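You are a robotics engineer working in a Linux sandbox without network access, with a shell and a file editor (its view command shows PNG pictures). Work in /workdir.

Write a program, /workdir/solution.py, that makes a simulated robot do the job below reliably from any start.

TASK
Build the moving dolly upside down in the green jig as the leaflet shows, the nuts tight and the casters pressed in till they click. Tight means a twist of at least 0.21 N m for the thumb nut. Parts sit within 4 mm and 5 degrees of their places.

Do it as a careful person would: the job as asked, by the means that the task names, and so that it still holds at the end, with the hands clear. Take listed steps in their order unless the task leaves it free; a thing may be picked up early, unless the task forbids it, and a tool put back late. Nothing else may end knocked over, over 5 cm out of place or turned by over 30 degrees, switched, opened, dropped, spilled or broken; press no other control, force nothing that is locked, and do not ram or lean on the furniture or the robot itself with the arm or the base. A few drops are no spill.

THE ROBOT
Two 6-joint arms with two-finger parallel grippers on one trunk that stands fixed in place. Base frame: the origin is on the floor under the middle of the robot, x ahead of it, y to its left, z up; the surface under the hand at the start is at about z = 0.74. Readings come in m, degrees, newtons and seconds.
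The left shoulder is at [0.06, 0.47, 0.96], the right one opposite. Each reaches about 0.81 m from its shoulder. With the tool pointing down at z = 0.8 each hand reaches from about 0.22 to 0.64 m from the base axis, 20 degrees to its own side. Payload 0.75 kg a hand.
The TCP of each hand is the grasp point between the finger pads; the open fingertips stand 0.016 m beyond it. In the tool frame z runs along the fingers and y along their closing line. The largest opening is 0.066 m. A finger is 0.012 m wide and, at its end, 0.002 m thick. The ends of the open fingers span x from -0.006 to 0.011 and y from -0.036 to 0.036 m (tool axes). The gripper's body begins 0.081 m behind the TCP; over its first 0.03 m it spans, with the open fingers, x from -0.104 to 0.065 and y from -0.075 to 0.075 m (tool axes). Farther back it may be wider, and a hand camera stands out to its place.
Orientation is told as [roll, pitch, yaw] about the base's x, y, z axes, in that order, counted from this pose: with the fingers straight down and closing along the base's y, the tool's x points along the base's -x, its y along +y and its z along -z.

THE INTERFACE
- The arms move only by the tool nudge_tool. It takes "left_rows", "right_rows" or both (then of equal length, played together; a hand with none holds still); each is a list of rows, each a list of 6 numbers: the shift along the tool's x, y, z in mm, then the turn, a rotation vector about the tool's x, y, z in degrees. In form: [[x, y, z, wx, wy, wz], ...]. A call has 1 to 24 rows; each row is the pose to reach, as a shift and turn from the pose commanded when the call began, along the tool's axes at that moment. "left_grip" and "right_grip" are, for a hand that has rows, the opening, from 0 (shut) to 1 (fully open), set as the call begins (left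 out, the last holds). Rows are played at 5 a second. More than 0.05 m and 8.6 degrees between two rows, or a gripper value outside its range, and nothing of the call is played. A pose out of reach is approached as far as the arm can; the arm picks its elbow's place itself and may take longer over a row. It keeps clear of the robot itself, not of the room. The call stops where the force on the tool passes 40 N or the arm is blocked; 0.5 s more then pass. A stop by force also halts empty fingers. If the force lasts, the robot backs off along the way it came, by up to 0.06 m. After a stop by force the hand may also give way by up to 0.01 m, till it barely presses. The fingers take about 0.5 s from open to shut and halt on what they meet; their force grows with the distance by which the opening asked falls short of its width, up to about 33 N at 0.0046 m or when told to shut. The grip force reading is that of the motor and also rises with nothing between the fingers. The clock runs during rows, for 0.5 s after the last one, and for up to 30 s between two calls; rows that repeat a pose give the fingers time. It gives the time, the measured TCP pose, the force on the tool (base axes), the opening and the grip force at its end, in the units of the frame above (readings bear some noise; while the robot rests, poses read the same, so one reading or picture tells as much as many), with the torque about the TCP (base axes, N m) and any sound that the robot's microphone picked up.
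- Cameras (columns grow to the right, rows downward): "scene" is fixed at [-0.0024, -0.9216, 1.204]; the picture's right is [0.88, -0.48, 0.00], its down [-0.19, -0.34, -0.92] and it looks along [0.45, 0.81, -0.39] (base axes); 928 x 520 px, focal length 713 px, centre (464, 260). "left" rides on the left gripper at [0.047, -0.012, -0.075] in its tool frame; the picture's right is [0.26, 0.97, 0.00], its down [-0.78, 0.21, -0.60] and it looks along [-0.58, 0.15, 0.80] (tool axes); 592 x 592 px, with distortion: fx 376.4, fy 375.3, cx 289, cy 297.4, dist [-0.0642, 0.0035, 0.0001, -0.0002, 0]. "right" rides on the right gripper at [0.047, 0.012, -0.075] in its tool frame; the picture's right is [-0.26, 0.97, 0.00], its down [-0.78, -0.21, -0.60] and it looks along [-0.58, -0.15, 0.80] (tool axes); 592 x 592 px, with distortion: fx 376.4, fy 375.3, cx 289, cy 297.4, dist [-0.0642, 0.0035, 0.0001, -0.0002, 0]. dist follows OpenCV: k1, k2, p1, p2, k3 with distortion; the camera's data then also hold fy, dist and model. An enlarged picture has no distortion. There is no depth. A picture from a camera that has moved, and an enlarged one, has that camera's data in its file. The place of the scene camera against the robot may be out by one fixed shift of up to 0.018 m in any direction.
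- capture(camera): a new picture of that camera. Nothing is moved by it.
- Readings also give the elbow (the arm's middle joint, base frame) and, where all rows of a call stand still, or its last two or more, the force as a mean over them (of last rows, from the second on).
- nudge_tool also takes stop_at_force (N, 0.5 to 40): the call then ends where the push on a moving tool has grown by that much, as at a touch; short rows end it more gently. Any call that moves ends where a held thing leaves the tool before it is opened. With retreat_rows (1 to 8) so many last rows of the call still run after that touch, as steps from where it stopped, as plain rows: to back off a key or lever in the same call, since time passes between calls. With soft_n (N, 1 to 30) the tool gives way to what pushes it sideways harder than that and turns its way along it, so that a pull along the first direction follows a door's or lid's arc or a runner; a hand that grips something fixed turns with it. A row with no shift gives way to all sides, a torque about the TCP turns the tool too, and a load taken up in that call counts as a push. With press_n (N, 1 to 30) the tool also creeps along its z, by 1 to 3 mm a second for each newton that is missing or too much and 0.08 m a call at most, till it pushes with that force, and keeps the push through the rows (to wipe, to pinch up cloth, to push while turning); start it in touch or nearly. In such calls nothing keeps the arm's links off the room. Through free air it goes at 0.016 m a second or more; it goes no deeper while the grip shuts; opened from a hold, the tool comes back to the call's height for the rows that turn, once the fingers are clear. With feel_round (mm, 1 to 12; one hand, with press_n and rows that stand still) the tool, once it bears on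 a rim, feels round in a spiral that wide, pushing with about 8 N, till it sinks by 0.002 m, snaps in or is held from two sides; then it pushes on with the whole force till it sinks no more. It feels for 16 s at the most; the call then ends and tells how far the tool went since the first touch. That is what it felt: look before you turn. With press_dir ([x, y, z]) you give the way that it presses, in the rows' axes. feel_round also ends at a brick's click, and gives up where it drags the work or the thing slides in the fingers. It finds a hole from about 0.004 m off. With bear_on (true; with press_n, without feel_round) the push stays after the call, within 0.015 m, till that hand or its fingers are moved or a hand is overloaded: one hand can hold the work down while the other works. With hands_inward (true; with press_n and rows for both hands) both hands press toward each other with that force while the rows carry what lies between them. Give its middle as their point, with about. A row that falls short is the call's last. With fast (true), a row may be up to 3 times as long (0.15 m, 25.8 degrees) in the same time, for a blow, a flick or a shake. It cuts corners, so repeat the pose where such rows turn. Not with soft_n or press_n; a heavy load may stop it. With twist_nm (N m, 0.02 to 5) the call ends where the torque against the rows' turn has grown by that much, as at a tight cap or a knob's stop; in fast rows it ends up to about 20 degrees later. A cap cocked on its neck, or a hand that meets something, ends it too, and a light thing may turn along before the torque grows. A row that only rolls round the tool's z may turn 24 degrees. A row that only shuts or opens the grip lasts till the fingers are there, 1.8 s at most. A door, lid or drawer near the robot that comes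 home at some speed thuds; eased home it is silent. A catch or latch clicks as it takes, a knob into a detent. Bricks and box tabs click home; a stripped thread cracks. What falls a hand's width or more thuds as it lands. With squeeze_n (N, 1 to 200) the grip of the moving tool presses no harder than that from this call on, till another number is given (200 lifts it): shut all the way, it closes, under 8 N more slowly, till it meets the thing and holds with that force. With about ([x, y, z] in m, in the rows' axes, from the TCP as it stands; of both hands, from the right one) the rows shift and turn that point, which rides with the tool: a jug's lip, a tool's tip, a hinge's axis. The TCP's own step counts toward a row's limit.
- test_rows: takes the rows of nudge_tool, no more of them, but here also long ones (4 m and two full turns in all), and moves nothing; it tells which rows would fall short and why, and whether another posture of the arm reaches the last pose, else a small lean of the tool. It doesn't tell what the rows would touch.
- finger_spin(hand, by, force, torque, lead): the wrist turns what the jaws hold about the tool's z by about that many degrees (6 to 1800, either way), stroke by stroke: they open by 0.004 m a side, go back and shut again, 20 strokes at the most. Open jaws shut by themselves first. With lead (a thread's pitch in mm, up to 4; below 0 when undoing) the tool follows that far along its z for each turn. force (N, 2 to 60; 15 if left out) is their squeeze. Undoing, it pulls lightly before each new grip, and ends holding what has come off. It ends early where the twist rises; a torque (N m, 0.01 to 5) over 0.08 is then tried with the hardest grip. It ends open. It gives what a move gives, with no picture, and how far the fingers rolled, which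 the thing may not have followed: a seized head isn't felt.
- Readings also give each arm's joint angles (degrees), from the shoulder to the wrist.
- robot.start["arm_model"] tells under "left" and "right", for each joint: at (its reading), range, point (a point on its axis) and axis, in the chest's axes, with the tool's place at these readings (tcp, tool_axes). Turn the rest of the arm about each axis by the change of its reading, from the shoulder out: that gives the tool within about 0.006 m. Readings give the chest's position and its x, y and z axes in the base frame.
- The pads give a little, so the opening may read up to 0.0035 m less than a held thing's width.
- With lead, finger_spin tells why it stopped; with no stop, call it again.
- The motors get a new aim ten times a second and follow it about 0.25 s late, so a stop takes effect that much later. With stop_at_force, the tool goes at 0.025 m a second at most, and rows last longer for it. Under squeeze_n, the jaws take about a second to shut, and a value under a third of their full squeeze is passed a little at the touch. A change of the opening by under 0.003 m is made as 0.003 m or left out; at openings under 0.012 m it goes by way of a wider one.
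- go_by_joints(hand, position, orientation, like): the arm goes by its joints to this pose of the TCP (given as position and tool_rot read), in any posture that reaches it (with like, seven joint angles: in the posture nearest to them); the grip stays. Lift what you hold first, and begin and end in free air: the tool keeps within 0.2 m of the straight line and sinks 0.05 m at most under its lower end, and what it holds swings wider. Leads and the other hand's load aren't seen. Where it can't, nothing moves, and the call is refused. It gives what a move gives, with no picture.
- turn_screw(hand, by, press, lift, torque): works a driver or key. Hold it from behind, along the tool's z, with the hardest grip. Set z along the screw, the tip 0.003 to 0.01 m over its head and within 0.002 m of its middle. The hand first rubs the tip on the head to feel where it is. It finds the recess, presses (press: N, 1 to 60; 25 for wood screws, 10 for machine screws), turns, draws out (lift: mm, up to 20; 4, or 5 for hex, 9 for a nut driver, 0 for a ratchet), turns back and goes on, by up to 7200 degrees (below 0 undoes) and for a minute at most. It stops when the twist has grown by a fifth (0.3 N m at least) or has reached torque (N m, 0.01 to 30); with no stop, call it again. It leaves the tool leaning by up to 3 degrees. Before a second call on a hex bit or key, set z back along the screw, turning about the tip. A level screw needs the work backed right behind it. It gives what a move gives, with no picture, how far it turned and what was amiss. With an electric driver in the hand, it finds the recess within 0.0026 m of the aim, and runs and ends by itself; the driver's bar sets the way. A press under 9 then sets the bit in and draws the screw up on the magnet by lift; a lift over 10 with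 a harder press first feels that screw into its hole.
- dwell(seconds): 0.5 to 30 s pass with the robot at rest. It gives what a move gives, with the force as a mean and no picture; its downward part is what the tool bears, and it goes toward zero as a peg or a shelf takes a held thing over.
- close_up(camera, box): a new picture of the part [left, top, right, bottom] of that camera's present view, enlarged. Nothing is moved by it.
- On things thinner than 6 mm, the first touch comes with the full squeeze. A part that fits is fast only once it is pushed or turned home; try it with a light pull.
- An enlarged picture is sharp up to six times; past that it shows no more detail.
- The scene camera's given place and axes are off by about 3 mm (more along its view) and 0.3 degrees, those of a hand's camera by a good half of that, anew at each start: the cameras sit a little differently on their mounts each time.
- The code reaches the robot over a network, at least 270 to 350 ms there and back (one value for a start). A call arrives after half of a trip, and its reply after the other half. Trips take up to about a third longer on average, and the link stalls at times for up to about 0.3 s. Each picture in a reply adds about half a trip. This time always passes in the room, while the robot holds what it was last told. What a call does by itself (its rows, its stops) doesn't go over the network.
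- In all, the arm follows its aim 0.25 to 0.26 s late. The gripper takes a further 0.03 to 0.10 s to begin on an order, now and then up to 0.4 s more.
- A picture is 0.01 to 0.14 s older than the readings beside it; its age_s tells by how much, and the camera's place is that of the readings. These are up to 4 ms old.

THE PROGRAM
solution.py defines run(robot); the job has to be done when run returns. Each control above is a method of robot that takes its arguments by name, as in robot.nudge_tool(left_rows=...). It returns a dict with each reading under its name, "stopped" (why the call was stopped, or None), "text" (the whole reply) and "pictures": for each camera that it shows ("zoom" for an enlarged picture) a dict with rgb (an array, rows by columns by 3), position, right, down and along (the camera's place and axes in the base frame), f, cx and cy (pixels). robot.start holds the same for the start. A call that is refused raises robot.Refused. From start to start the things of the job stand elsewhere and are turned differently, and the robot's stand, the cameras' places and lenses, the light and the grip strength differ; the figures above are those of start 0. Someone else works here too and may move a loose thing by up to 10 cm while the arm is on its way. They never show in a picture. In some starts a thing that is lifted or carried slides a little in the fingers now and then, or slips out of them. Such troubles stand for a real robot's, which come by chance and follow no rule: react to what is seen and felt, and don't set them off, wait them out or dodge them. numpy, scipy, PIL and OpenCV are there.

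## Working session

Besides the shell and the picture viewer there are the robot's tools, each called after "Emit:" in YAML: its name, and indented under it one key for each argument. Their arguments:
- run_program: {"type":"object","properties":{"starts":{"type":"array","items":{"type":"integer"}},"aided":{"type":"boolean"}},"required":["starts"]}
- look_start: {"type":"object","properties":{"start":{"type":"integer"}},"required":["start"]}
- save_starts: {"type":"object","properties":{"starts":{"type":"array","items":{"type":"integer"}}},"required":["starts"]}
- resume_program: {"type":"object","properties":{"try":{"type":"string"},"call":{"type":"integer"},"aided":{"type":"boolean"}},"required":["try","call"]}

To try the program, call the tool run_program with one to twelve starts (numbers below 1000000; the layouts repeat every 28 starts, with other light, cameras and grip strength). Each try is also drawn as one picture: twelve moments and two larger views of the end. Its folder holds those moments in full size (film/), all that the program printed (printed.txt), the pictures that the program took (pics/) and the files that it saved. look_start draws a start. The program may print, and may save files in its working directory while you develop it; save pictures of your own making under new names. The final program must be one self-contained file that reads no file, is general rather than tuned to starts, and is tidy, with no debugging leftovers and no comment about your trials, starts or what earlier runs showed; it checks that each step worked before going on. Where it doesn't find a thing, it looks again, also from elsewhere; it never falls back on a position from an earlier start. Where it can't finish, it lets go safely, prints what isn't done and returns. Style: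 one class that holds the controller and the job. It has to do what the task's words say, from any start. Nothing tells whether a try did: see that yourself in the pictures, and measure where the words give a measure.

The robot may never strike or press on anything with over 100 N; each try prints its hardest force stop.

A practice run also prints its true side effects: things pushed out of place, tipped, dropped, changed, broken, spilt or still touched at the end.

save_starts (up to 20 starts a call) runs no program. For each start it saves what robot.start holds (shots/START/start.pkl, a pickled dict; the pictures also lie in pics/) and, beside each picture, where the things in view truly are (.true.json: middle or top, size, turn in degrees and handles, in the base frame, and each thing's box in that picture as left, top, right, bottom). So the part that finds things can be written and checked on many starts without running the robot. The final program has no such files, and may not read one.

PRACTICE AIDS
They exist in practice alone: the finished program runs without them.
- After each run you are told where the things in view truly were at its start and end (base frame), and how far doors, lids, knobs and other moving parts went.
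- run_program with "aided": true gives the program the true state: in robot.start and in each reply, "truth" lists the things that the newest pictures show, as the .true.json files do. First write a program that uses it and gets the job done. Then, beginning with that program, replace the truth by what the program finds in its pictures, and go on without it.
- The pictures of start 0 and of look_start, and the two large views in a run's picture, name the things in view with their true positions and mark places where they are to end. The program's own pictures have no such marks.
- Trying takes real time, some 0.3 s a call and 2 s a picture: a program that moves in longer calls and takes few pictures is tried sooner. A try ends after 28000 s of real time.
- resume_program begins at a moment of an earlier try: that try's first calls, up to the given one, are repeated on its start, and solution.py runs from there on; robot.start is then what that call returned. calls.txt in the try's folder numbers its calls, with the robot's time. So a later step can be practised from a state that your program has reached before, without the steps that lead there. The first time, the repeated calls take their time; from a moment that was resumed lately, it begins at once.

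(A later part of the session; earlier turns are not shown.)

```bash
cd /workdir; sed -n 860,1193p dev/src/e_class.py
```

```text
                return
            tool, angle = shifted(goal, (height - 1) * Z) @ inverse(arm.inside), np.arange(18) * 0.7 + radius
            path = joints_for(arm, shifted(tool, radius * np.c_[np.cos(angle), np.sin(angle), 0 * angle]))
            self.play(arm, path + pushing(arm, path[0], -2 * Z, tool[:3, 3]))
            self.glide(arm, shifted(goal, max(height - 8, -1.5) * Z) @ inverse(arm.inside), 4)
            if step_to(self.tool(arm) @ arm.inside, goal)[2] < height - 5:
                self.glide(arm, shifted(goal, -1.5 * Z) @ inverse(arm.inside), 4)
        raise Trouble(f"the {arm.held.kind} does not go down")

    def withdraw(self, arm):
        """Gets a hand clear after trouble, with what it holds set down."""
        thing = arm.held
        if thing and not self.holding(arm):
            self.grip(arm, 0)
        if thing and self.opening(arm) < 2:
            thing.frame, thing.score, arm.held = self.tool(arm) @ arm.inside, 0.0, None
        if arm.held:
            self.glide(arm, shifted(self.tool(arm), np.clip(140 - spot(self.tool(arm), TIP)[2], 0, 45) * Z), 5)
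            self.check_hold(arm)
            as_it_is = pose(np.zeros(3), SPINS[:, :3, :3] @ thing.frame[:3, :3])
            as_it_is = shifted(as_it_is, -carry(as_it_is[0], thing.form.corners)[:, 2].min() * Z)
            holes = self.holes(thing)
            holes = holes[(norm(holes[:, :2, 3] - thing.frame[:2, 3], axis=1) > 20) & (thing.score > SEEN)]
            anyhow = self.parking(thing, 100, as_it_is)
            for places in (self.parking(thing, 100), holes, anyhow, shifted(anyhow, 4 * Z), shifted(anyhow, 15 * Z)):
                if len(places) and self.awkwardness(arm, varied(places, SYMMETRY[thing.kind])).min() < 12:
                    break
            self.set_down(arm, places)
        elif spot(self.tool(arm), TIP)[2] < 130:
            self.grip(arm, min(self.opening(arm) + 10, WIDE))
            exits = shifted(self.tool(arm), 60 * unit(np.outer([0.2, 1, 3, 9], Z) - self.tool(arm)[:3, 2]))
            free = np.isfinite(strain(joints_for(arm, exits))) * np.minimum(self.gaps(arm, exits, WIDE), 8)
            self.glide(arm, exits[free.argmax()])

    def persist(self, step, thing, *arguments, patience=9):
        """Does a step with a thing; after trouble, finds that thing again and starts over."""
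        again = False
        while True:
            try:
                if again:
                    for arm in self.arms:
                        self.withdraw(arm)
                    if thing.home is not None:
                        thing.frame = thing.home
                        return None
                    self.relocate(thing)
                return step(thing, *arguments)
            except (Trouble, *NUMERICAL) as trouble:
                self.note("TROUBLE", trouble)
                again, patience = True, patience - {Lost: 9, Stuck: 5}.get(type(trouble), 1)
                if patience <= 0 or self.reading["t"] > TIME_ALLOWED:
                    raise

    def lay(self, thing, seat, depth, fall=0):
        """Lays a thing into guides whose mouth is some depth above its seat; it may slide down the last bit."""
        if not self.seated(thing, seat):
            goal, depth = shifted(seat, fall * Z), depth - fall
            arm = self.fetch(thing, goal[None])
            goal = self.bring(arm, goal[None], depth + 24)
            felt = self.lower_in(arm, self.offset(self.check_hold(arm), goal[:3, 3]) @ goal, depth)
            self.work_down(arm, pose(felt[:3, 3], thing.frame[:3, :3]) if fall else felt, min(depth / 2.2, 5))
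            self.let_go(arm)
            thing.frame = shifted(felt, -fall * Z)
            self.confirm(arm, thing, seat)
        thing.home, thing.frame = seat, moved(seat, self.miss(thing, seat) * [1, 1, 0, 0, 0, 1])

    @staticmethod
    def miss(thing, seat):
        """The step from a seat to a thing, as far as its symmetry tells."""
        steps = step_to(thing.frame, seat @ SYMMETRY[thing.kind])
        return steps[norm(steps[:, 3:], axis=1).argmin()]

    def seated(self, thing, seat):
        miss, flat = self.miss(thing, seat), thing.kind == "washer"
        rise = top_of(thing) - carry(seat, thing.form.corners)[:, 2].max()
        placed = norm(miss[:2]) < 4 and abs(rise) < 3.5 + 3 * flat and norm(miss[3:]) < rad(5 + 10 * flat)
        return placed and thing.score > SURE

    def confirm(self, arm, thing, seat):
        """Checks that a thing sits in its seat."""
        view = self.look(arm)
        found = self.refit(thing, [view], loose(2, 1, 1, 1))
        thing.frame, thing.score = found.frame, found.quality
        thing.frame = inverse(self.offset(view, seat[:3, 3])) @ found.frame
        self.note("laid", thing.kind, self.miss(thing, seat))
        if not self.seated(thing, seat):
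            raise Trouble(f"the {thing.kind} does not lie in its place")

    # ------------------------------------------------------------ nuts

    def sweep(self, arm, nut, inside):
        """The headings through which a hand can turn a nut clockwise without letting go.

        The elbow stays well bent, for a stretched arm's friction reads as a force and stops it.
        """
        headings = -rad(np.arange(0, 720, 4))
        tools = pose(np.r_[nut.frame[:2, 3], SEATED], about(Z, headings[:90])) @ inverse(inside)
        joints = joints_for(arm, tools)
        good = (strain(joints) < 8) & (joints[:, 2] > rad(48))
        good[good] = hand_gap(self.room(nut), tools[good], ROUND_NUT) > 1
        runs = np.split(np.arange(180), np.flatnonzero(~np.tile(good, 2)))
        return headings[max(runs, key=len)[1:]][:80]

    def stroke(self, arm, centre, headings, grip, **options):
        """Sets the fingers, then turns the hand about a stud, following the thread."""
        upright = arm.inside[2, 2] < -0.99
        count = int(abs(headings[-1] - headings[0]) / rad(21 if upright else 7.5)) + 2
        headings = np.linspace(headings[0], headings[-1], count)[1:]
        sink = PITCH * np.minimum(headings - headings[0], 0) / (2 * np.pi)
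        path = joints_for(arm, pose(centre + sink[:, None] * Z, about(Z, headings)) @ inverse(arm.inside))
        options.setdefault("lead", 0.5 if upright else 0.8)
        reply = self.play(arm, path, grip, pause=2 * (grip is not None), fast=upright and count > 2, **options)
        if grip:
            arm.trim = arm.trim + 0.5 * (path[-1] - self.joints(arm))
        return reply

    def nut_on(self, arm, nut, stud):
        """Where the arm's camera shows the middle of a nut on its stud, and how high it sits."""
        view = self.look(arm)
        nut.frame = levelled(nut.frame)
        found = self.refit(nut, [view], loose(1.5, 1.5, 0.7, 8))
        nut.frame, offset = found.frame, self.offset(view, stud)
        place = spot(inverse(offset), found.frame[:3, 3])
        self.note("NUT", place, "in tool", inverse(self.tool(arm)) @ found.frame)
        if found.quality < SEEN or min(norm(seen[:2] - stud[:2]) for seen in (place, nut.frame[:3, 3])) > ON_STUD:
            raise Trouble("the nut is not on its stud")
        height = np.clip(place[2], SEATED, stud[2] + NUT - NOSE)
        return nut.frame[:3, 3].copy(), height

    def tighten(self, arm, centre, headings):
        """Turns a seated nut in small steps until the twist is high or the fingers ride over its corners.

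        Returns whether it is tight; it gives up if the fingers begin to walk off the nut.
        """
        self.grip(arm, 0)
        least, twist, lean = self.opening(arm), 0.0, -arm.inside[2, 2]
        for heading in np.arange(headings[0], headings[-1] + rad(5), -rad(5))[:16]:
            reply = self.stroke(arm, centre, [heading, heading - rad(5)], None)
            twist = max(twist, -self.tool(arm)[:3, 2] @ reply[arm.name + "_ft_torque"])
            least = min(least, self.opening(arm))
            self.note("step", -self.tool(arm)[:3, 2] @ reply[arm.name + "_ft_torque"], self.opening(arm))
            if least < FLATS - 2.5:
                break
            if twist > 0.15 + 0.35 * lean or (self.opening(arm) > least + 1.1 and twist > 0.15 + 0.15 * lean):
                return True
        return False

    def start_nut(self, nut, stud):
        """Sets a nut on the plain nose of a stud."""
        start = pose([stud + (NUT - NOSE) * Z])
        arm = self.fetch(nut, start)
        goal = self.bring(arm, start, NOSE + 24)
        self.lower_in(arm, self.offset(self.check_hold(arm), stud) @ goal, NOSE)
        self.let_go(arm)
        nut.frame = goal

    def reach_round(self, nut, stud):
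        """Gets the open fingers of the better arm round a nut. Returns the arm, its headings and what it sees."""
        holds = [(arm, inverse(pose(axes=leaning(lean)) @ pose([-1.5 * bool(lean), 0, -12.5])), (lean / 10) ** 2)
                 for arm in self.arms for lean in range(-45, 46, 5)]
        arm, inside, _ = max(holds, key=lambda hold: len(self.sweep(hold[0], nut, hold[1])) - hold[2])
        headings, arm.inside = self.sweep(arm, nut, inside), inside
        self.note("sweep", arm.name, inside, np.degrees(headings[[0, -1]]))
        if len(headings) < 12:
            raise Stuck("no arm can turn the nut")
        self.use(arm)
        first = pose(axes=about(Z, headings[0])) @ inverse(inside)
        self.go(arm, joints_for(arm, shifted(first, nut.frame[:3, 3] + 28 * Z)), ROUND_NUT)
        centre, height = self.nut_on(arm, nut, stud)
        way = self.ramp(arm, shifted(first, centre), centre, ROUND_NUT)
        self.follow(arm, way([22, 16, 10]))
        self.follow(arm, way([6, 3, 0]))
        return arm, headings, centre, height

    def rock_down(self, arm, nut, seat):
        """Works the dolly back into the jig by a tight nut, should it have ridden up on a guide."""
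        arm.held, arm.width, arm.inside = nut, FLATS, inverse(self.tool(arm)) @ nut.frame
        try:
            self.check_hold(arm)
            self.work_down(arm, pose(seat[:3, 3], levelled(nut.frame)[:3, :3]), 3)
        finally:
            arm.held = None

    def screw_on(self, nut, seat):
        """Starts a nut on a stud, runs it down and tightens it."""
        stud = np.r_[seat[:2, 3], JIG_TOP + STUD]
        if norm(nut.frame[:2, 3] - stud[:2]) > ON_STUD or abs(nut.frame[2, 2]) < 0.9:
            self.start_nut(nut, stud)
        arm, headings, centre, height = self.reach_round(nut, stud)
        seated = tight = False
        for _ in range(int(rad(4500) / (headings[0] - headings[-1])) + 3):
            if seated:
                seated, tight = False, self.tighten(arm, centre, headings)
            elif height > stud[2] + NUT - NOSE - 1:
                seated = self.stroke(arm, centre - 2 * Z, headings, 0, lead=0.8, twist_nm=0.3)["stopped"]
            else:
                seated = self.stroke(arm, centre, headings, 0, twist_nm=0.3 if height > SEATED + 2 else 0.18)["stopped"]
            if tight:
                break
            reached = headings[np.cos(headings - heading_of(self.tool(arm) @ arm.inside)).argmax()]
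            lower = max(height - PITCH * (headings[0] - reached) / (2 * np.pi), SEATED)
            nut.frame = shifted(nut.frame, (lower - height) * Z)
            self.stroke(arm, centre, [reached, headings[0]], ROUND_NUT)
            centre, height = self.nut_on(arm, nut, stud)
        if tight and height > SEATED + 3.5:
            self.rock_down(arm, nut, seat)
        self.grip(arm, ROUND_NUT)
        self.glide(arm, shifted(self.tool(arm), 30 * Z))
        if not tight or self.nut_on(arm, nut, stud)[1] > SEATED + 3.5:
            raise Trouble("the nut does not run down tight")
        nut.home, nut.frame, nut.score = seat, pose(seat[:3, 3], nut.frame[:3, :3]), 1.0

    # ------------------------------------------------------------ casters

    def press_in(self, caster, seat):
        """Stands a caster in its socket and pushes it straight down, harder and harder, until it clicks."""
        arm = self.fetch(caster, seat[None])
        self.bring(arm, seat[None], STEM + 24)
        seen = self.offset(self.check_hold(arm), seat[:3, 3]) @ seat
        seen = self.lower_in(arm, seen, STEM)
        self.glide(arm, seen @ inverse(arm.inside), 3)
        self.check_hold(arm)
        posture = joints_for(arm, seen @ inverse(arm.inside))
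        per_newton = pushing(arm, posture, -Z, seen[:3, 3])
        for force in range(4, 37, 3):
            reply = self.play(arm, [posture + force * per_newton])
            self.note("press", force, reply[arm.name + "_ft_force"], step_to(self.tool(arm) @ arm.inside, seen))
            if "snap" in reply["text"] or "click" in reply["text"]:
                caster.home = seat
            if caster.home is not None or norm(reply[arm.name + "_ft_force"]) > 34:
                break
        self.play(arm, [posture + share * force * per_newton for share in (0.7, 0.4, 0.2, 0)])
        self.let_go(arm)
        caster.frame = seen
        if caster.home is None:
            raise Trouble("the caster does not click in")
        self.confirm(arm, caster, seat)

    # ------------------------------------------------------------ the job

    def mount(self, kind, seat, step, *arguments):
        """Builds in one part; if the nearest is out of reach or sight, it turns to another."""
        for tries_left in range(3, -1, -1):
            thing = None
            try:
                thing = self.spare(kind, seat)
                self.persist(step, thing, seat, *arguments)
                self.note("DONE", kind)
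                return
            except (Lost, Stuck):
                if not tries_left:
                    raise
                if thing:
                    thing.setbacks += 1

    def measure(self, *kinds):
        """Looks at the jig from its four corners and notes where the parts of some kinds lie in it."""
        views, parts = [], [thing for thing in self.visible() if thing.kind in GRIPS and thing.home is not None]
        for x, y in ((1, 1), (-1, 1), (-1, -1), (1, -1)):
            arm, corner = self.left if y > 0 else self.right, np.array([PITCH_X * x, RAIL_Y * y, 30])
            self.use(arm)
            views.append(self.view_of(arm, corner, 230, [0.15 - 0.15 * x, -0.3 * y, -1]))
            views[-1].frame = inverse(self.offset(views[-1], corner, *parts)) @ views[-1].frame
        for thing in parts:
            if thing.kind in kinds:
                spread = loose(1.5, 0.2, 0.1, 0.7) if thing.form.long else loose(2, 1.5, 2, 4)
                found = self.refit(thing, best_views(views, thing.form, thing.frame, 3) or views, spread)
                self.note("measured", thing.kind, found.quality, step_to(found.frame, thing.home))
                if found.quality > SURE and thing.form.long:
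                    thing.frame = found.frame
                if found.quality > SURE and norm(step_to(found.frame, thing.home)[:3]) > 4.5:
                    print(f"A {thing.kind} seems to be out of its place.")

    def studs(self, height):
        """Seats on the studs, the one hardest to reach first."""
        places = [spot(board.frame, [x, 0, 0]) for board in self.all("board") for x in (-RAIL_Y, RAIL_Y)]
        studs = np.array([spot(rail.frame, [x, 0, 0]) for rail in self.all("rail") for x in (-PITCH_X, PITCH_X)])
        places = [(place + studs[norm(studs - place, axis=1).argmin()]) / 2 for place in places]
        return [pose([x, y, height]) for x, y, _ in sorted(places, key=lambda place: -place[0] - 2 * place[1])]

    def lay_bars(self):
        for kind, y in (("rail", -RAIL_Y), ("slat", 0), ("rail", RAIL_Y)):
            self.mount(kind, pose([0, y, JIG_TOP]), self.lay, 7.7)
        self.measure("rail", "slat")

    def lay_boards(self):
        for side in (1, -1):
            ends = sorted((max(carry(rail.frame, np.outer([-1, 1], [PITCH_X, 0, BAR])), key=lambda end: side * end[0])
                           for rail in self.all("rail")), key=lambda end: end[1])
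            seat = pose(np.r_[np.mean(ends, 0)[:2], JIG_TOP + BAR], about(Z, np.arctan2(*(ends[1] - ends[0])[1::-1])))
            self.mount("board", seat, self.lay, STUD - BAR)
            self.measure("rail", "slat", "board")

    def lay_washers(self):
        for holder in self.all("holder"):
            pegs = carry(holder.frame, np.array([[x, 0, 17] for x in PEGS]))
            for thing in self.loose_things():
                if thing.kind != "washer" and depth_in(thing, pegs).max() > -13:
                    self.clear_away(thing)
        for seat in self.studs(SEATED - NUT - 1):
            self.mount("washer", seat, self.lay, JIG_TOP + STUD - seat[2, 3] + 1, 6)

    def screw_nuts(self):
        for seat in self.studs(SEATED):
            self.mount("nut", seat, self.screw_on)
        self.measure("board")

    def press_casters(self):
        for place in sorted(self.sockets(), key=lambda place: -place[0] - 2 * place[1]):
            self.mount("caster", pose(place, about(Z, -np.pi / 2)), self.press_in)
        self.measure("board", "nut", "caster")

    def build(self):
        """Does the leaflet's steps in their order and leaves the hands clear."""
        steps = {"finding the parts": self.survey, "the rails and the slat": self.lay_bars,
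                 "the boards": self.lay_boards, "the washers": self.lay_washers,
                 "the nuts": self.screw_nuts, "the casters": self.press_casters}
        try:
            for name, step in list(steps.items()):
                step()
                del steps[name]
        except (Trouble, *NUMERICAL) as trouble:
            self.note("FAILED", trouble)
            print(f"Stopped: {trouble}. Not done: {'; '.join(steps)}.")
        for arm in self.arms:
            for step in (self.withdraw, self.withdraw, self.park):
                try:
                    step(arm)
                except (Trouble, *NUMERICAL) as trouble:
                    print(f"While clearing the hands: {trouble}.")


def run(robot):
    Builder(robot).build()
```

```bash
cd /workdir; W=150 dev/lg 041_start73 | grep -v follow | sed -n 20,130p | cut -c1-150
```

```text
66 139s board <38.6 207.6 0.0 | -0.5 -0.0 175.9> 0.70
66 139s board <26.4 310.9 -0.5 | 0.3 0.1 2.2> 0.66
66 139s rack <4.0 -320.2 0.0 | -0.2 -0.1 0.0> 0.71
66 139s rail <-63.1 -220.8 -0.1 | -0.0 -0.0 -0.3> 0.67
66 139s rail <104.8 393.3 -0.9 | 0.6 0.1 -1.1> 0.54
66 139s slat <166.6 -17.0 -0.8 | -0.4 0.0 90.2> 0.67
66 139s holder <3.5 -415.4 -0.1 | -0.1 -0.1 0.0> 0.55
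66 139s caster <61.1 -249.7 16.9 | -86.6 -21.3 12.8> 0.69
66 139s caster <228.5 -303.4 15.5 | 93.1 -0.1 -34.7> 0.67
66 139s caster <94.3 -223.5 15.3 | 89.0 6.4 49.0> 0.65
66 139s caster <-167.4 -313.1 14.7 | 92.3 -0.0 -44.3> 0.64
66 139s nut <171.9 -422.9 7.0 | 0.1 -0.3 8.9> 0.72
66 139s nut <25.7 -379.5 6.9 | 0.0 -0.1 12.2> 0.71
66 139s nut <172.6 -215.5 7.4 | 0.8 -0.2 15.3> 0.70
66 139s nut <-144.1 -157.2 6.9 | 0.1 0.3 -14.0> 0.68
66 139s washer <93.8 -415.5 16.5 | -0.2 -0.1 0.0> 0.79
66 139s washer <-69.9 -414.5 13.3 | 4.3 21.7 1.7> 0.79
66 139s washer <-26.2 -415.2 16.4 | -0.1 0.5 -0.0> 0.78
66 139s washer <33.7 -415.3 16.3 | -0.0 -0.1 0.0> 0.77
66 139s MARK survey call 66
66 139s clear caster <61.1 -249.7 16.9 | -86.6 -21.3 12.8>
66 139s plans inf inf False 0
66 139s plans inf inf True 0
66 139s plans inf inf True 1
66 139s plans inf inf True 1
66 139s plans inf inf True 1
66 139s clear caster <94.3 -223.5 15.3 | 89.0 6.4 49.0>
66 139s plans inf inf False 0
66 139s plans inf inf True 0
66 139s plans inf inf True 1
66 139s clear nut <172.6 -215.5 7.4 | 0.8 -0.2 15.3>
66 139s plans 1.67 1.67 False 0
66 139s fetch nut right <-0.8 -0.6 13.0 | 180.0 0.0 36.0> 27.70 <141.0 -376.7 7.3 | 0.0 0.0 -90.0>
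69 177s refit nut 0.74 237 <172.3 -215.6 7.4 | 0.5 -0.0 15.8> [-0.4 -0.1 0.0 | -0.26 0.12 0.50]
73 184s closed 27.60 33.10 [-1.0 0.4 -0.0 | -0.06 0.02 0.03]
75 186s held nut 27.60 0.73 189 <171.8 -216.7 31.3 | -0.7 0.3 15.7> [1.2 -0.2 0.2 | -0.76 -0.51 -0.13]
75 186s bring 0.48 <167.8 -372.3 7.3 | 0.0 0.0 3.0>
77 189s held nut 27.60 0.76 188 <166.8 -374.2 37.0 | 0.1 0.2 2.9> [0.0 -0.0 0.1 | -0.13 0.14 -0.06]
82 197s near nut 0.74 <169.2 -371.8 7.3 | -0.2 0.4 -32.6>
82 197s TROUBLE the caster was hemmed in
91 220s near rail 0.58 <-59.8 -221.3 -0.6 | -0.2 0.1 -0.3>
91 220s near caster 0.59 <60.4 -249.6 17.2 | -85.4 -20.8 12.4>
91 220s near caster 0.64 <93.5 -223.1 16.5 | 89.4 7.5 49.2>
91 220s plans inf inf False 0
91 220s plans inf inf True 0
91 220s plans inf inf False 0
91 220s plans inf inf True 0
91 220s TROUBLE the caster cannot be cleared away
91 220s clear slat <166.6 -17.0 -0.8 | -0.4 0.0 90.2>
91 220s TROUBLE the slat cannot be cleared away
91 220s clear nut <169.2 -371.8 7.3 | -0.2 0.4 -32.6>
91 220s plans 0.52 0.52 False 0
91 220s fetch nut right <0.8 0.6 13.0 | -180.0 0.0 -144.0> 27.70 <134.2 259.3 7.3 | 0.0 0.0 75.0>
93 239s refit nut 0.70 240 <169.7 -372.3 7.4 | -0.0 0.2 -32.8> [0.5 -0.5 0.1 | 0.04 -0.31 -0.22]
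97 246s closed 25.80 32.50 [0.3 -0.3 0.6 | -0.10 -0.31 0.09]
99 248s held nut 25.80 0.61 174 <168.7 -372.8 32.1 | 0.1 1.0 -39.6> [0.5 0.4 0.2 | 0.37 0.24 -6.89]
99 248s bring 0.96 <-16.2 -276.4 7.3 | 0.0 0.0 39.0>
101 255s held nut 25.80 0.75 173 <-15.8 -276.7 38.6 | -0.4 0.2 40.6> [0.1 -0.0 -0.2 | -0.26 -0.24 1.33]
106 263s near nut 0.13 <-18.9 -275.2 10.7 | 1.3 -4.4 27.8>
112 275s near rail 0.77 <-62.8 -220.9 -0.3 | -0.0 0.3 -0.2>
112 275s near caster 0.60 <59.8 -250.0 18.0 | -86.2 -20.8 13.0>
112 275s near nut 0.68 <-16.6 -276.7 7.5 | 1.0 -0.6 39.7>
112 275s TROUBLE the caster was hemmed in
121 297s near rail 0.62 <-63.5 -221.2 0.4 | 0.2 0.5 -0.1>
121 297s near caster 0.62 <93.1 -223.4 16.7 | 89.5 7.3 49.2>
121 297s near nut 0.70 <-16.6 -277.1 7.5 | -0.2 0.2 4.3>
121 297s near caster 0.62 <60.1 -250.3 18.0 | -86.3 -20.8 12.8>
121 297s plans inf inf False 0
121 297s plans inf inf True 0
121 297s plans inf inf True 1
121 297s plans inf inf True 1
121 297s plans inf inf True 1
121 297s clear caster <93.1 -223.4 16.7 | 89.5 7.3 49.2>
121 297s plans inf 11.44 False 0
121 297s fetch caster right <1.6 14.0 9.0 | -90.0 84.8 -180.0> 35.00 <131.4 -221.8 16.5 | 93.5 0.0 -30.0>
123 317s refit caster 0.67 312 <93.2 -223.4 17.2 | 89.7 7.6 49.1> [0.1 -0.0 0.4 | -0.09 0.26 -0.13]
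127 325s closed 33.80 33.00 [-0.9 -0.2 -1.2 | 0.10 0.31 0.00]
129 327s held caster 33.80 0.58 304 <90.0 -223.5 39.1 | 90.9 6.5 48.1> [-0.1 0.1 -0.1 | 1.69 -0.88 -1.24]
129 327s bring 0.05 <137.6 -216.0 16.5 | 93.5 0.0 -15.0>
131 333s held caster 33.80 0.62 302 <137.0 -216.2 47.6 | 93.5 0.3 -14.5> [0.0 0.1 0.2 | 0.18 0.19 0.08]
136 342s near caster 0.56 <138.0 -214.7 17.0 | 93.2 0.3 -14.9>
136 342s plans 4.44 4.44 False 0
136 342s fetch caster right <2.0 17.0 8.5 | 171.6 -51.7 -83.4> 35.00 <-108.5 -320.1 26.9 | 0.0 0.0 0.0>
139 350s refit caster 0.64 306 <138.3 -215.3 16.3 | 93.4 -0.1 -14.7> [0.3 -0.6 -0.7 | 0.15 -0.48 0.29]
143 358s closed 33.80 32.60 [0.9 0.1 0.6 | -0.34 -0.18 -0.21]
145 360s held caster 33.80 0.60 462 <136.2 -214.7 40.0 | 92.9 -1.2 -14.2> [-1.5 0.9 -0.2 | -0.23 -1.59 0.63]
145 360s bring 0.88 <116.5 -320.1 27.2 | 0.0 0.0 150.0>
148 372s held caster 33.80 0.57 457 <113.2 -319.4 52.3 | 0.4 -1.1 150.2> [-0.2 0.3 -0.1 | 0.30 0.38 0.26]
148 372s offset 0.73 79 [0.6 0.6 0.1 | -0.01 -0.01 -0.01]
152 379s held caster 33.80 0.56 458 <116.8 -319.5 31.6 | -0.1 0.0 150.3> [-0.1 0.1 -0.1 | 0.13 0.15 0.00]
152 379s over [-0.2 -0.0 4.3 | 0.05 -0.05 0.28]
152 379s tap [0. 0. 0.] [0.18 0.11] 3.70 0.00
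156 386s near caster 0.55 <116.5 -318.8 20.9 | -0.7 -0.3 144.9>
156 386s TROUBLE the caster was hemmed in
165 410s near rail 0.66 <-64.1 -221.5 0.5 | 0.0 0.5 -0.1>
165 410s near caster 0.60 <116.4 -319.3 20.4 | -0.0 0.3 145.1>
165 410s near nut 0.72 <-16.4 -277.1 8.0 | -0.3 0.2 -30.9>
165 410s near caster 0.70 <67.7 -243.8 17.0 | -93.3 -0.1 12.5>
165 410s plans 16.61 10.87 False 0
165 410s fetch caster right <18.5 -12.0 41.7 | 90.0 24.0 180.0> 50.00 <125.4 -274.1 16.5 | -93.5 0.0 15.0>
167 420s refit caster 0.69 356 <68.2 -244.2 16.1 | -92.7 -0.1 12.5> [0.4 -0.3 -0.9 | 0.62 0.22 0.02]
171 428s closed 48.30 32.70 [-0.4 0.5 1.1 | -0.04 -0.33 -0.37]
173 430s held caster 48.30 0.60 468 <63.6 -244.2 42.1 | -92.7 -1.5 8.6> [-2.7 0.1 -0.5 | 0.26 -1.88 -3.58]
173 430s bring 0.02 <125.4 -274.1 16.5 | -93.5 0.0 15.0>
175 434s held caster 48.30 0.27 469 <121.0 -276.8 43.5 | -94.1 0.6 13.3> [-0.7 0.3 -0.0 | -0.45 -0.41 -1.07]
179 441s near caster 0.23 <124.7 -275.4 16.1 | -91.1 2.5 12.8>
185 454s near caster 0.52 <116.5 -319.4 20.4 | -0.0 0.1 145.0>
185 454s near caster 0.23 <123.3 -274.9 18.0 | -94.1 2.8 10.8>
185 454s seek caster 0.68 <87.4 -233.8 17.0 | -93.2 0.1 -66.8>
185 454s plans inf 12.21 False 0
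185 454s fetch caster right <1.9 -12.5 9.7 | 160.6 74.1 -108.7> 35.00 <148.2 -233.9 16.5 | -93.5 0.0 30.0>
```

```bash
cd /workdir; W=150 dev/lg 041_start50 | grep -v follow | sed -n 38,75p | cut -c1-150; for s in 62 69; do W=170 dev/lg 041_start$s | grep -v follow | grep -B4 -A6 TROUBLE | cut -c1-170; done
```

```text
67 138s seek caster 0.26 <260.9 205.6 12.6 | 15.2 -40.7 8.9>
67 138s caster <260.9 205.6 12.6 | 15.2 -40.7 8.9> 0.26
74 184s near board 0.76 <7.8 223.5 -1.5 | -0.2 -0.2 -2.5>
74 184s near caster 0.19 <259.2 207.3 10.2 | 22.8 -37.0 -0.7>
74 184s seek caster 0.29 <244.0 141.1 39.3 | -26.9 78.0 59.5>
82 219s near slat 0.73 <186.3 15.5 -0.2 | -0.7 1.3 94.3>
82 219s near caster 0.18 <257.6 208.1 13.5 | 22.9 -29.6 15.0>
82 219s near caster 0.30 <244.5 138.8 22.0 | -35.4 60.6 56.7>
82 219s seek caster 0.24 <258.5 208.1 41.4 | -69.7 -48.6 142.3>
90 257s near caster 0.16 <259.3 206.4 9.5 | 21.1 -37.0 1.7>
90 257s seek caster 0.32 <228.8 48.1 46.6 | -92.6 -14.7 -135.8>
100 302s near slat 0.55 <187.6 15.4 -0.4 | -0.7 0.4 94.0>
100 302s near caster 0.18 <228.3 47.5 47.0 | -90.5 -22.1 -140.9>
100 302s seek caster 0.28 <269.1 188.4 66.7 | 123.5 -52.7 -83.0>
127 360s seek caster 0.29 <326.9 -287.6 18.4 | 78.2 8.6 132.2>
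136 396s near caster 0.62 <328.6 -282.9 17.3 | 92.5 0.3 132.3>
136 396s MARK survey call 136
136 396s plans 0.00 0.00 False 0
136 396s fetch rail right <-3.0 0.0 23.0 | 180.0 0.0 -0.0> 56.00 <0.0 -100.0 12.0 | 0.0 0.0 0.0>
138 402s refit rail 0.70 338 <-64.5 -216.8 -0.2 | 0.1 0.2 172.3> [1.6 0.1 0.5 | -0.13 -0.11 0.06]
142 410s closed 55.40 32.90 [-0.7 -1.4 -0.4 | 0.26 -0.17 -0.01]
144 412s held rail 55.40 0.73 415 <-67.9 -217.2 27.8 | 0.3 -0.1 172.5> [0.1 1.4 0.6 | -0.05 0.04 0.03]
144 412s bring 0.03 <0.0 -100.0 12.0 | 0.0 0.0 180.0>
146 415s held rail 55.40 0.71 412 <-0.9 -101.5 41.4 | 0.4 -0.2 179.8> [-0.1 -0.1 -0.2 | -0.33 -0.13 0.07]
146 415s offset 0.71 108 [0.3 0.1 0.3 | -0.01 -0.04 -0.09]
150 421s held rail 55.40 0.74 413 <1.8 -99.1 17.9 | -0.1 0.1 180.0> [0.0 0.0 0.1 | 0.07 0.14 -0.02]
150 421s over [1.5 0.8 5.7 | 0.14 -0.03 0.08]
150 421s tap [0. 0. 0.] [-1.52 -0.77] 1.96 -0.11
152 423s held rail 55.40 0.73 413 <-0.2 -100.3 13.1 | -0.1 0.1 -180.0> [-0.1 0.0 0.0 | 0.09 -0.14 0.02]
152 423s over [-0.5 -0.4 0.9 | 0.12 -0.07 0.09]
152 423s tap [0. 0. 0.] [0.51 0.43] 6.72 -0.25
154 425s held rail 55.40 0.74 415 <0.2 -100.1 12.7 | -0.1 0.3 180.0> [-0.1 -0.0 0.0 | -0.00 -0.12 0.00]
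154 425s over [0.4 0.3 0.5 | 0.10 -0.29 -0.01]
157 429s refit rail 0.70 334 <0.1 -100.1 12.0 | -0.3 0.2 179.9> [0.3 0.3 -0.3 | 0.31 -0.14 -0.07]
157 429s offset 0.68 175 [0.5 -0.1 -0.4 | -0.02 0.01 -0.15]
157 429s laid rail [-0.4 0.0 0.4 | 0.32 -0.18 0.08]
157 429s DONE rail
157 429s plans inf 19.00 False 0
73 179s closed 26.20 33.30 [-1.2 -1.3 -0.4 | -0.31 -0.03 0.20]
75 182s held caster 26.20 0.55 438 <-83.3 -163.4 49.4 | -5.8 37.0 78.7> [0.8 -0.1 0.8 | -0.90 0.84 0.24]
75 182s bring 0.03 <42.6 -320.7 27.2 | 0.0 0.0 0.0>
76 185s   >> nudge_tool stopped in row 4 (right hand): the held thing left the tool; the commanded pose is now the measured one
77 186s TROUBLE the right arm was stopped: stopped in row 4 (right hand): the held thing left the tool; the commanded pose is now the measured one
86 204s near caster 0.05 <-77.4 -171.4 93.1 | -4.2 35.4 74.2>
86 204s seek caster 0.63 <-134.4 -190.6 17.5 | -92.6 -0.1 45.5>
86 204s plans 3.93 3.93 False 0
86 204s fetch caster right <2.0 -17.0 8.5 | -171.6 -51.7 83.4> 35.00 <-107.4 -320.7 27.0 | 0.0 0.0 0.0>
88 211s refit caster 0.65 220 <-135.8 -189.5 17.2 | -93.4 0.1 45.5> [-1.4 1.1 -0.2 | -0.69 -0.47 -0.01]
92 219s closed 34.00 32.90 [-1.0 0.9 0.7 | -0.10 0.25 0.06]
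--
526 1239s DONE nut
526 1239s plans 6.10 6.10 False 0
526 1239s fetch nut right <-5.6 0.0 12.8 | 180.0 30.0 180.0> 27.70 <79.1 -98.9 68.6 | 0.0 0.0 0.0>
529 1249s refit nut 0.06 236 <289.6 -293.9 7.3 | -0.3 0.4 10.6> [1.8 -1.0 0.1 | -0.02 0.02 -0.06]
529 1249s TROUBLE the nut is not where it was
537 1269s near caster 0.56 <174.3 -316.2 16.8 | 92.9 0.4 44.1>
537 1269s near nut 0.00 None
537 1269s seek nut 0.67 <318.0 -381.7 7.1 | -0.4 -0.3 10.6>
537 1269s plans 8.84 8.84 False 0
537 1269s fetch nut right <-11.1 0.0 10.3 | 180.0 -40.0 -0.0> 27.70 <79.1 -98.9 68.6 | 0.0 0.0 0.0>
539 1278s refit nut 0.61 213 <317.4 -381.2 7.3 | -0.6 -0.4 10.8> [-0.7 0.4 0.3 | -0.16 -0.13 0.19]
--
776 1871s closed 26.20 33.00 [-0.6 0.3 0.6 | -0.12 -0.30 -0.04]
778 1873s held caster 26.20 0.50 426 <-31.8 -319.8 50.1 | 0.2 -0.2 -104.9> [1.1 2.0 0.2 | 2.40 -0.30 -0.64]
778 1873s bring 0.05 <79.8 -141.8 51.3 | 0.0 0.0 -90.0>
779 1877s   >> nudge_tool stopped in row 4 (right hand): the held thing left the tool; the commanded pose is now the measured one
780 1879s TROUBLE the right arm was stopped: stopped in row 4 (right hand): the held thing left the tool; the commanded pose is now the measured one
790 1902s near caster 0.02 <27.3 -260.2 64.7 | 2.2 2.7 -98.0>
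790 1902s seek caster 0.18 <-26.9 -376.9 10.2 | -63.8 -13.9 -81.3>
796 1920s near caster 0.02 <27.0 -262.5 63.3 | 1.2 -1.9 -99.9>
796 1920s seek caster 0.64 <-22.3 -365.9 16.2 | -86.5 -10.4 -106.7>
796 1920s plans inf 9.25 False 0
796 1920s fetch caster right <2.3 -18.5 10.7 | -173.4 -37.8 85.9> 35.00 <-32.4 -320.7 27.1 | 0.0 0.0 120.0>
174 369s fetch board right <8.3 0.0 21.0 | 180.0 -20.0 180.0> 50.00 <78.9 0.4 33.0 | 0.0 0.0 89.9>
177 379s refit board 0.78 345 <-35.0 28.3 33.9 | 0.1 -0.2 -90.1> [0.7 -0.1 0.7 | -0.17 0.23 -0.01]
181 387s closed 49.70 32.70 [-0.7 -0.8 -0.1 | 0.06 -0.05 -0.31]
182 389s   >> nudge_tool stopped in row 7 (right hand): the held thing left the tool; the commanded pose is now the measured one
183 390s TROUBLE the right arm was stopped: stopped in row 7 (right hand): the held thing left the tool; the commanded pose is now the measured one
193 414s near caster 0.55 <-138.7 -44.4 16.1 | 92.1 0.8 -36.8>
193 414s near board 0.71 <-34.3 28.7 35.2 | 1.2 0.1 -90.1>
193 414s plans 0.92 0.92 False 0
193 414s fetch board right <8.3 0.0 21.0 | 180.0 -20.0 180.0> 50.00 <78.9 0.4 33.0 | 0.0 0.0 89.9>
195 418s refit board 0.78 343 <-34.8 28.2 34.7 | 0.9 -0.0 -90.0> [-0.5 -0.6 -0.5 | -0.14 0.28 0.11]
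199 426s closed 49.70 32.90 [-0.2 0.2 -0.3 | 0.04 -0.17 0.11]
--
287 606s closed 24.80 32.50 [-0.6 -0.6 0.3 | 0.05 -0.01 -0.14]
289 609s held washer 24.80 0.62 206 <-85.8 -413.5 48.8 | -0.6 -1.8 -0.6> [-0.5 0.6 -0.4 | 0.45 -2.04 -0.58]
289 609s bring 1.09 <-77.8 99.1 58.0 | 0.0 0.0 -90.0>
290 614s   >> nudge_tool stopped in row 17 (right hand): the held thing left the tool; the commanded pose is now the measured one
291 615s TROUBLE the right arm was stopped: stopped in row 17 (right hand): the held thing left the tool; the commanded pose is now the measured one
301 639s near washer 0.05 <-5.0 -27.0 81.9 | 3.4 -2.5 -65.7>
301 639s seek washer 0.81 <13.4 -40.6 15.4 | 1.4 -0.3 0.0>
301 639s plans 14.54 14.54 False 0
301 639s fetch washer right <-0.3 -1.0 16.1 | -180.0 -10.0 75.0> 26.00 <-77.8 99.1 58.0 | 0.0 0.0 0.0>
303 651s refit washer 0.80 180 <13.6 -40.5 15.3 | 1.3 -0.3 0.1> [0.2 0.2 -0.0 | -0.08 0.02 0.12]
308 660s closed 24.80 33.10 [0.3 -0.1 2.1 | 0.02 -0.19 0.15]
--
645 1515s closed 9.00 33.10 [0.2 0.2 -0.1 | -0.02 -0.05 -0.10]
647 1517s held caster 9.00 0.61 316 <-141.6 -41.9 37.5 | 94.3 0.7 -36.5> [-0.5 -0.2 0.8 | 0.48 0.57 0.35]
647 1517s bring 0.15 <87.1 247.4 16.5 | 93.5 0.0 -105.0>
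648 1521s   >> nudge_tool stopped in row 5 (left hand): the held thing left the tool; the commanded pose is now the measured one
649 1522s TROUBLE the left arm was stopped: stopped in row 5 (left hand): the held thing left the tool; the commanded pose is now the measured one
659 1548s near caster 0.06 <-130.9 -34.7 117.7 | 94.1 1.3 -38.6>
659 1548s seek caster 0.65 <-147.3 -31.9 17.8 | 92.2 0.3 -26.7>
659 1548s plans inf 17.75 False 0
659 1548s fetch caster left <-3.8 11.5 -11.6 | -0.0 72.0 -72.0> 9.20 <-44.6 313.4 16.5 | 93.5 0.0 150.0>
662 1561s refit caster 0.61 266 <-147.3 -31.5 16.7 | 93.2 -0.1 -27.1> [0.0 0.4 -1.1 | 0.68 -0.82 -0.43]
666 1569s closed 9.00 33.10 [-0.5 -0.5 -0.1 | -0.25 0.21 -0.11]
```

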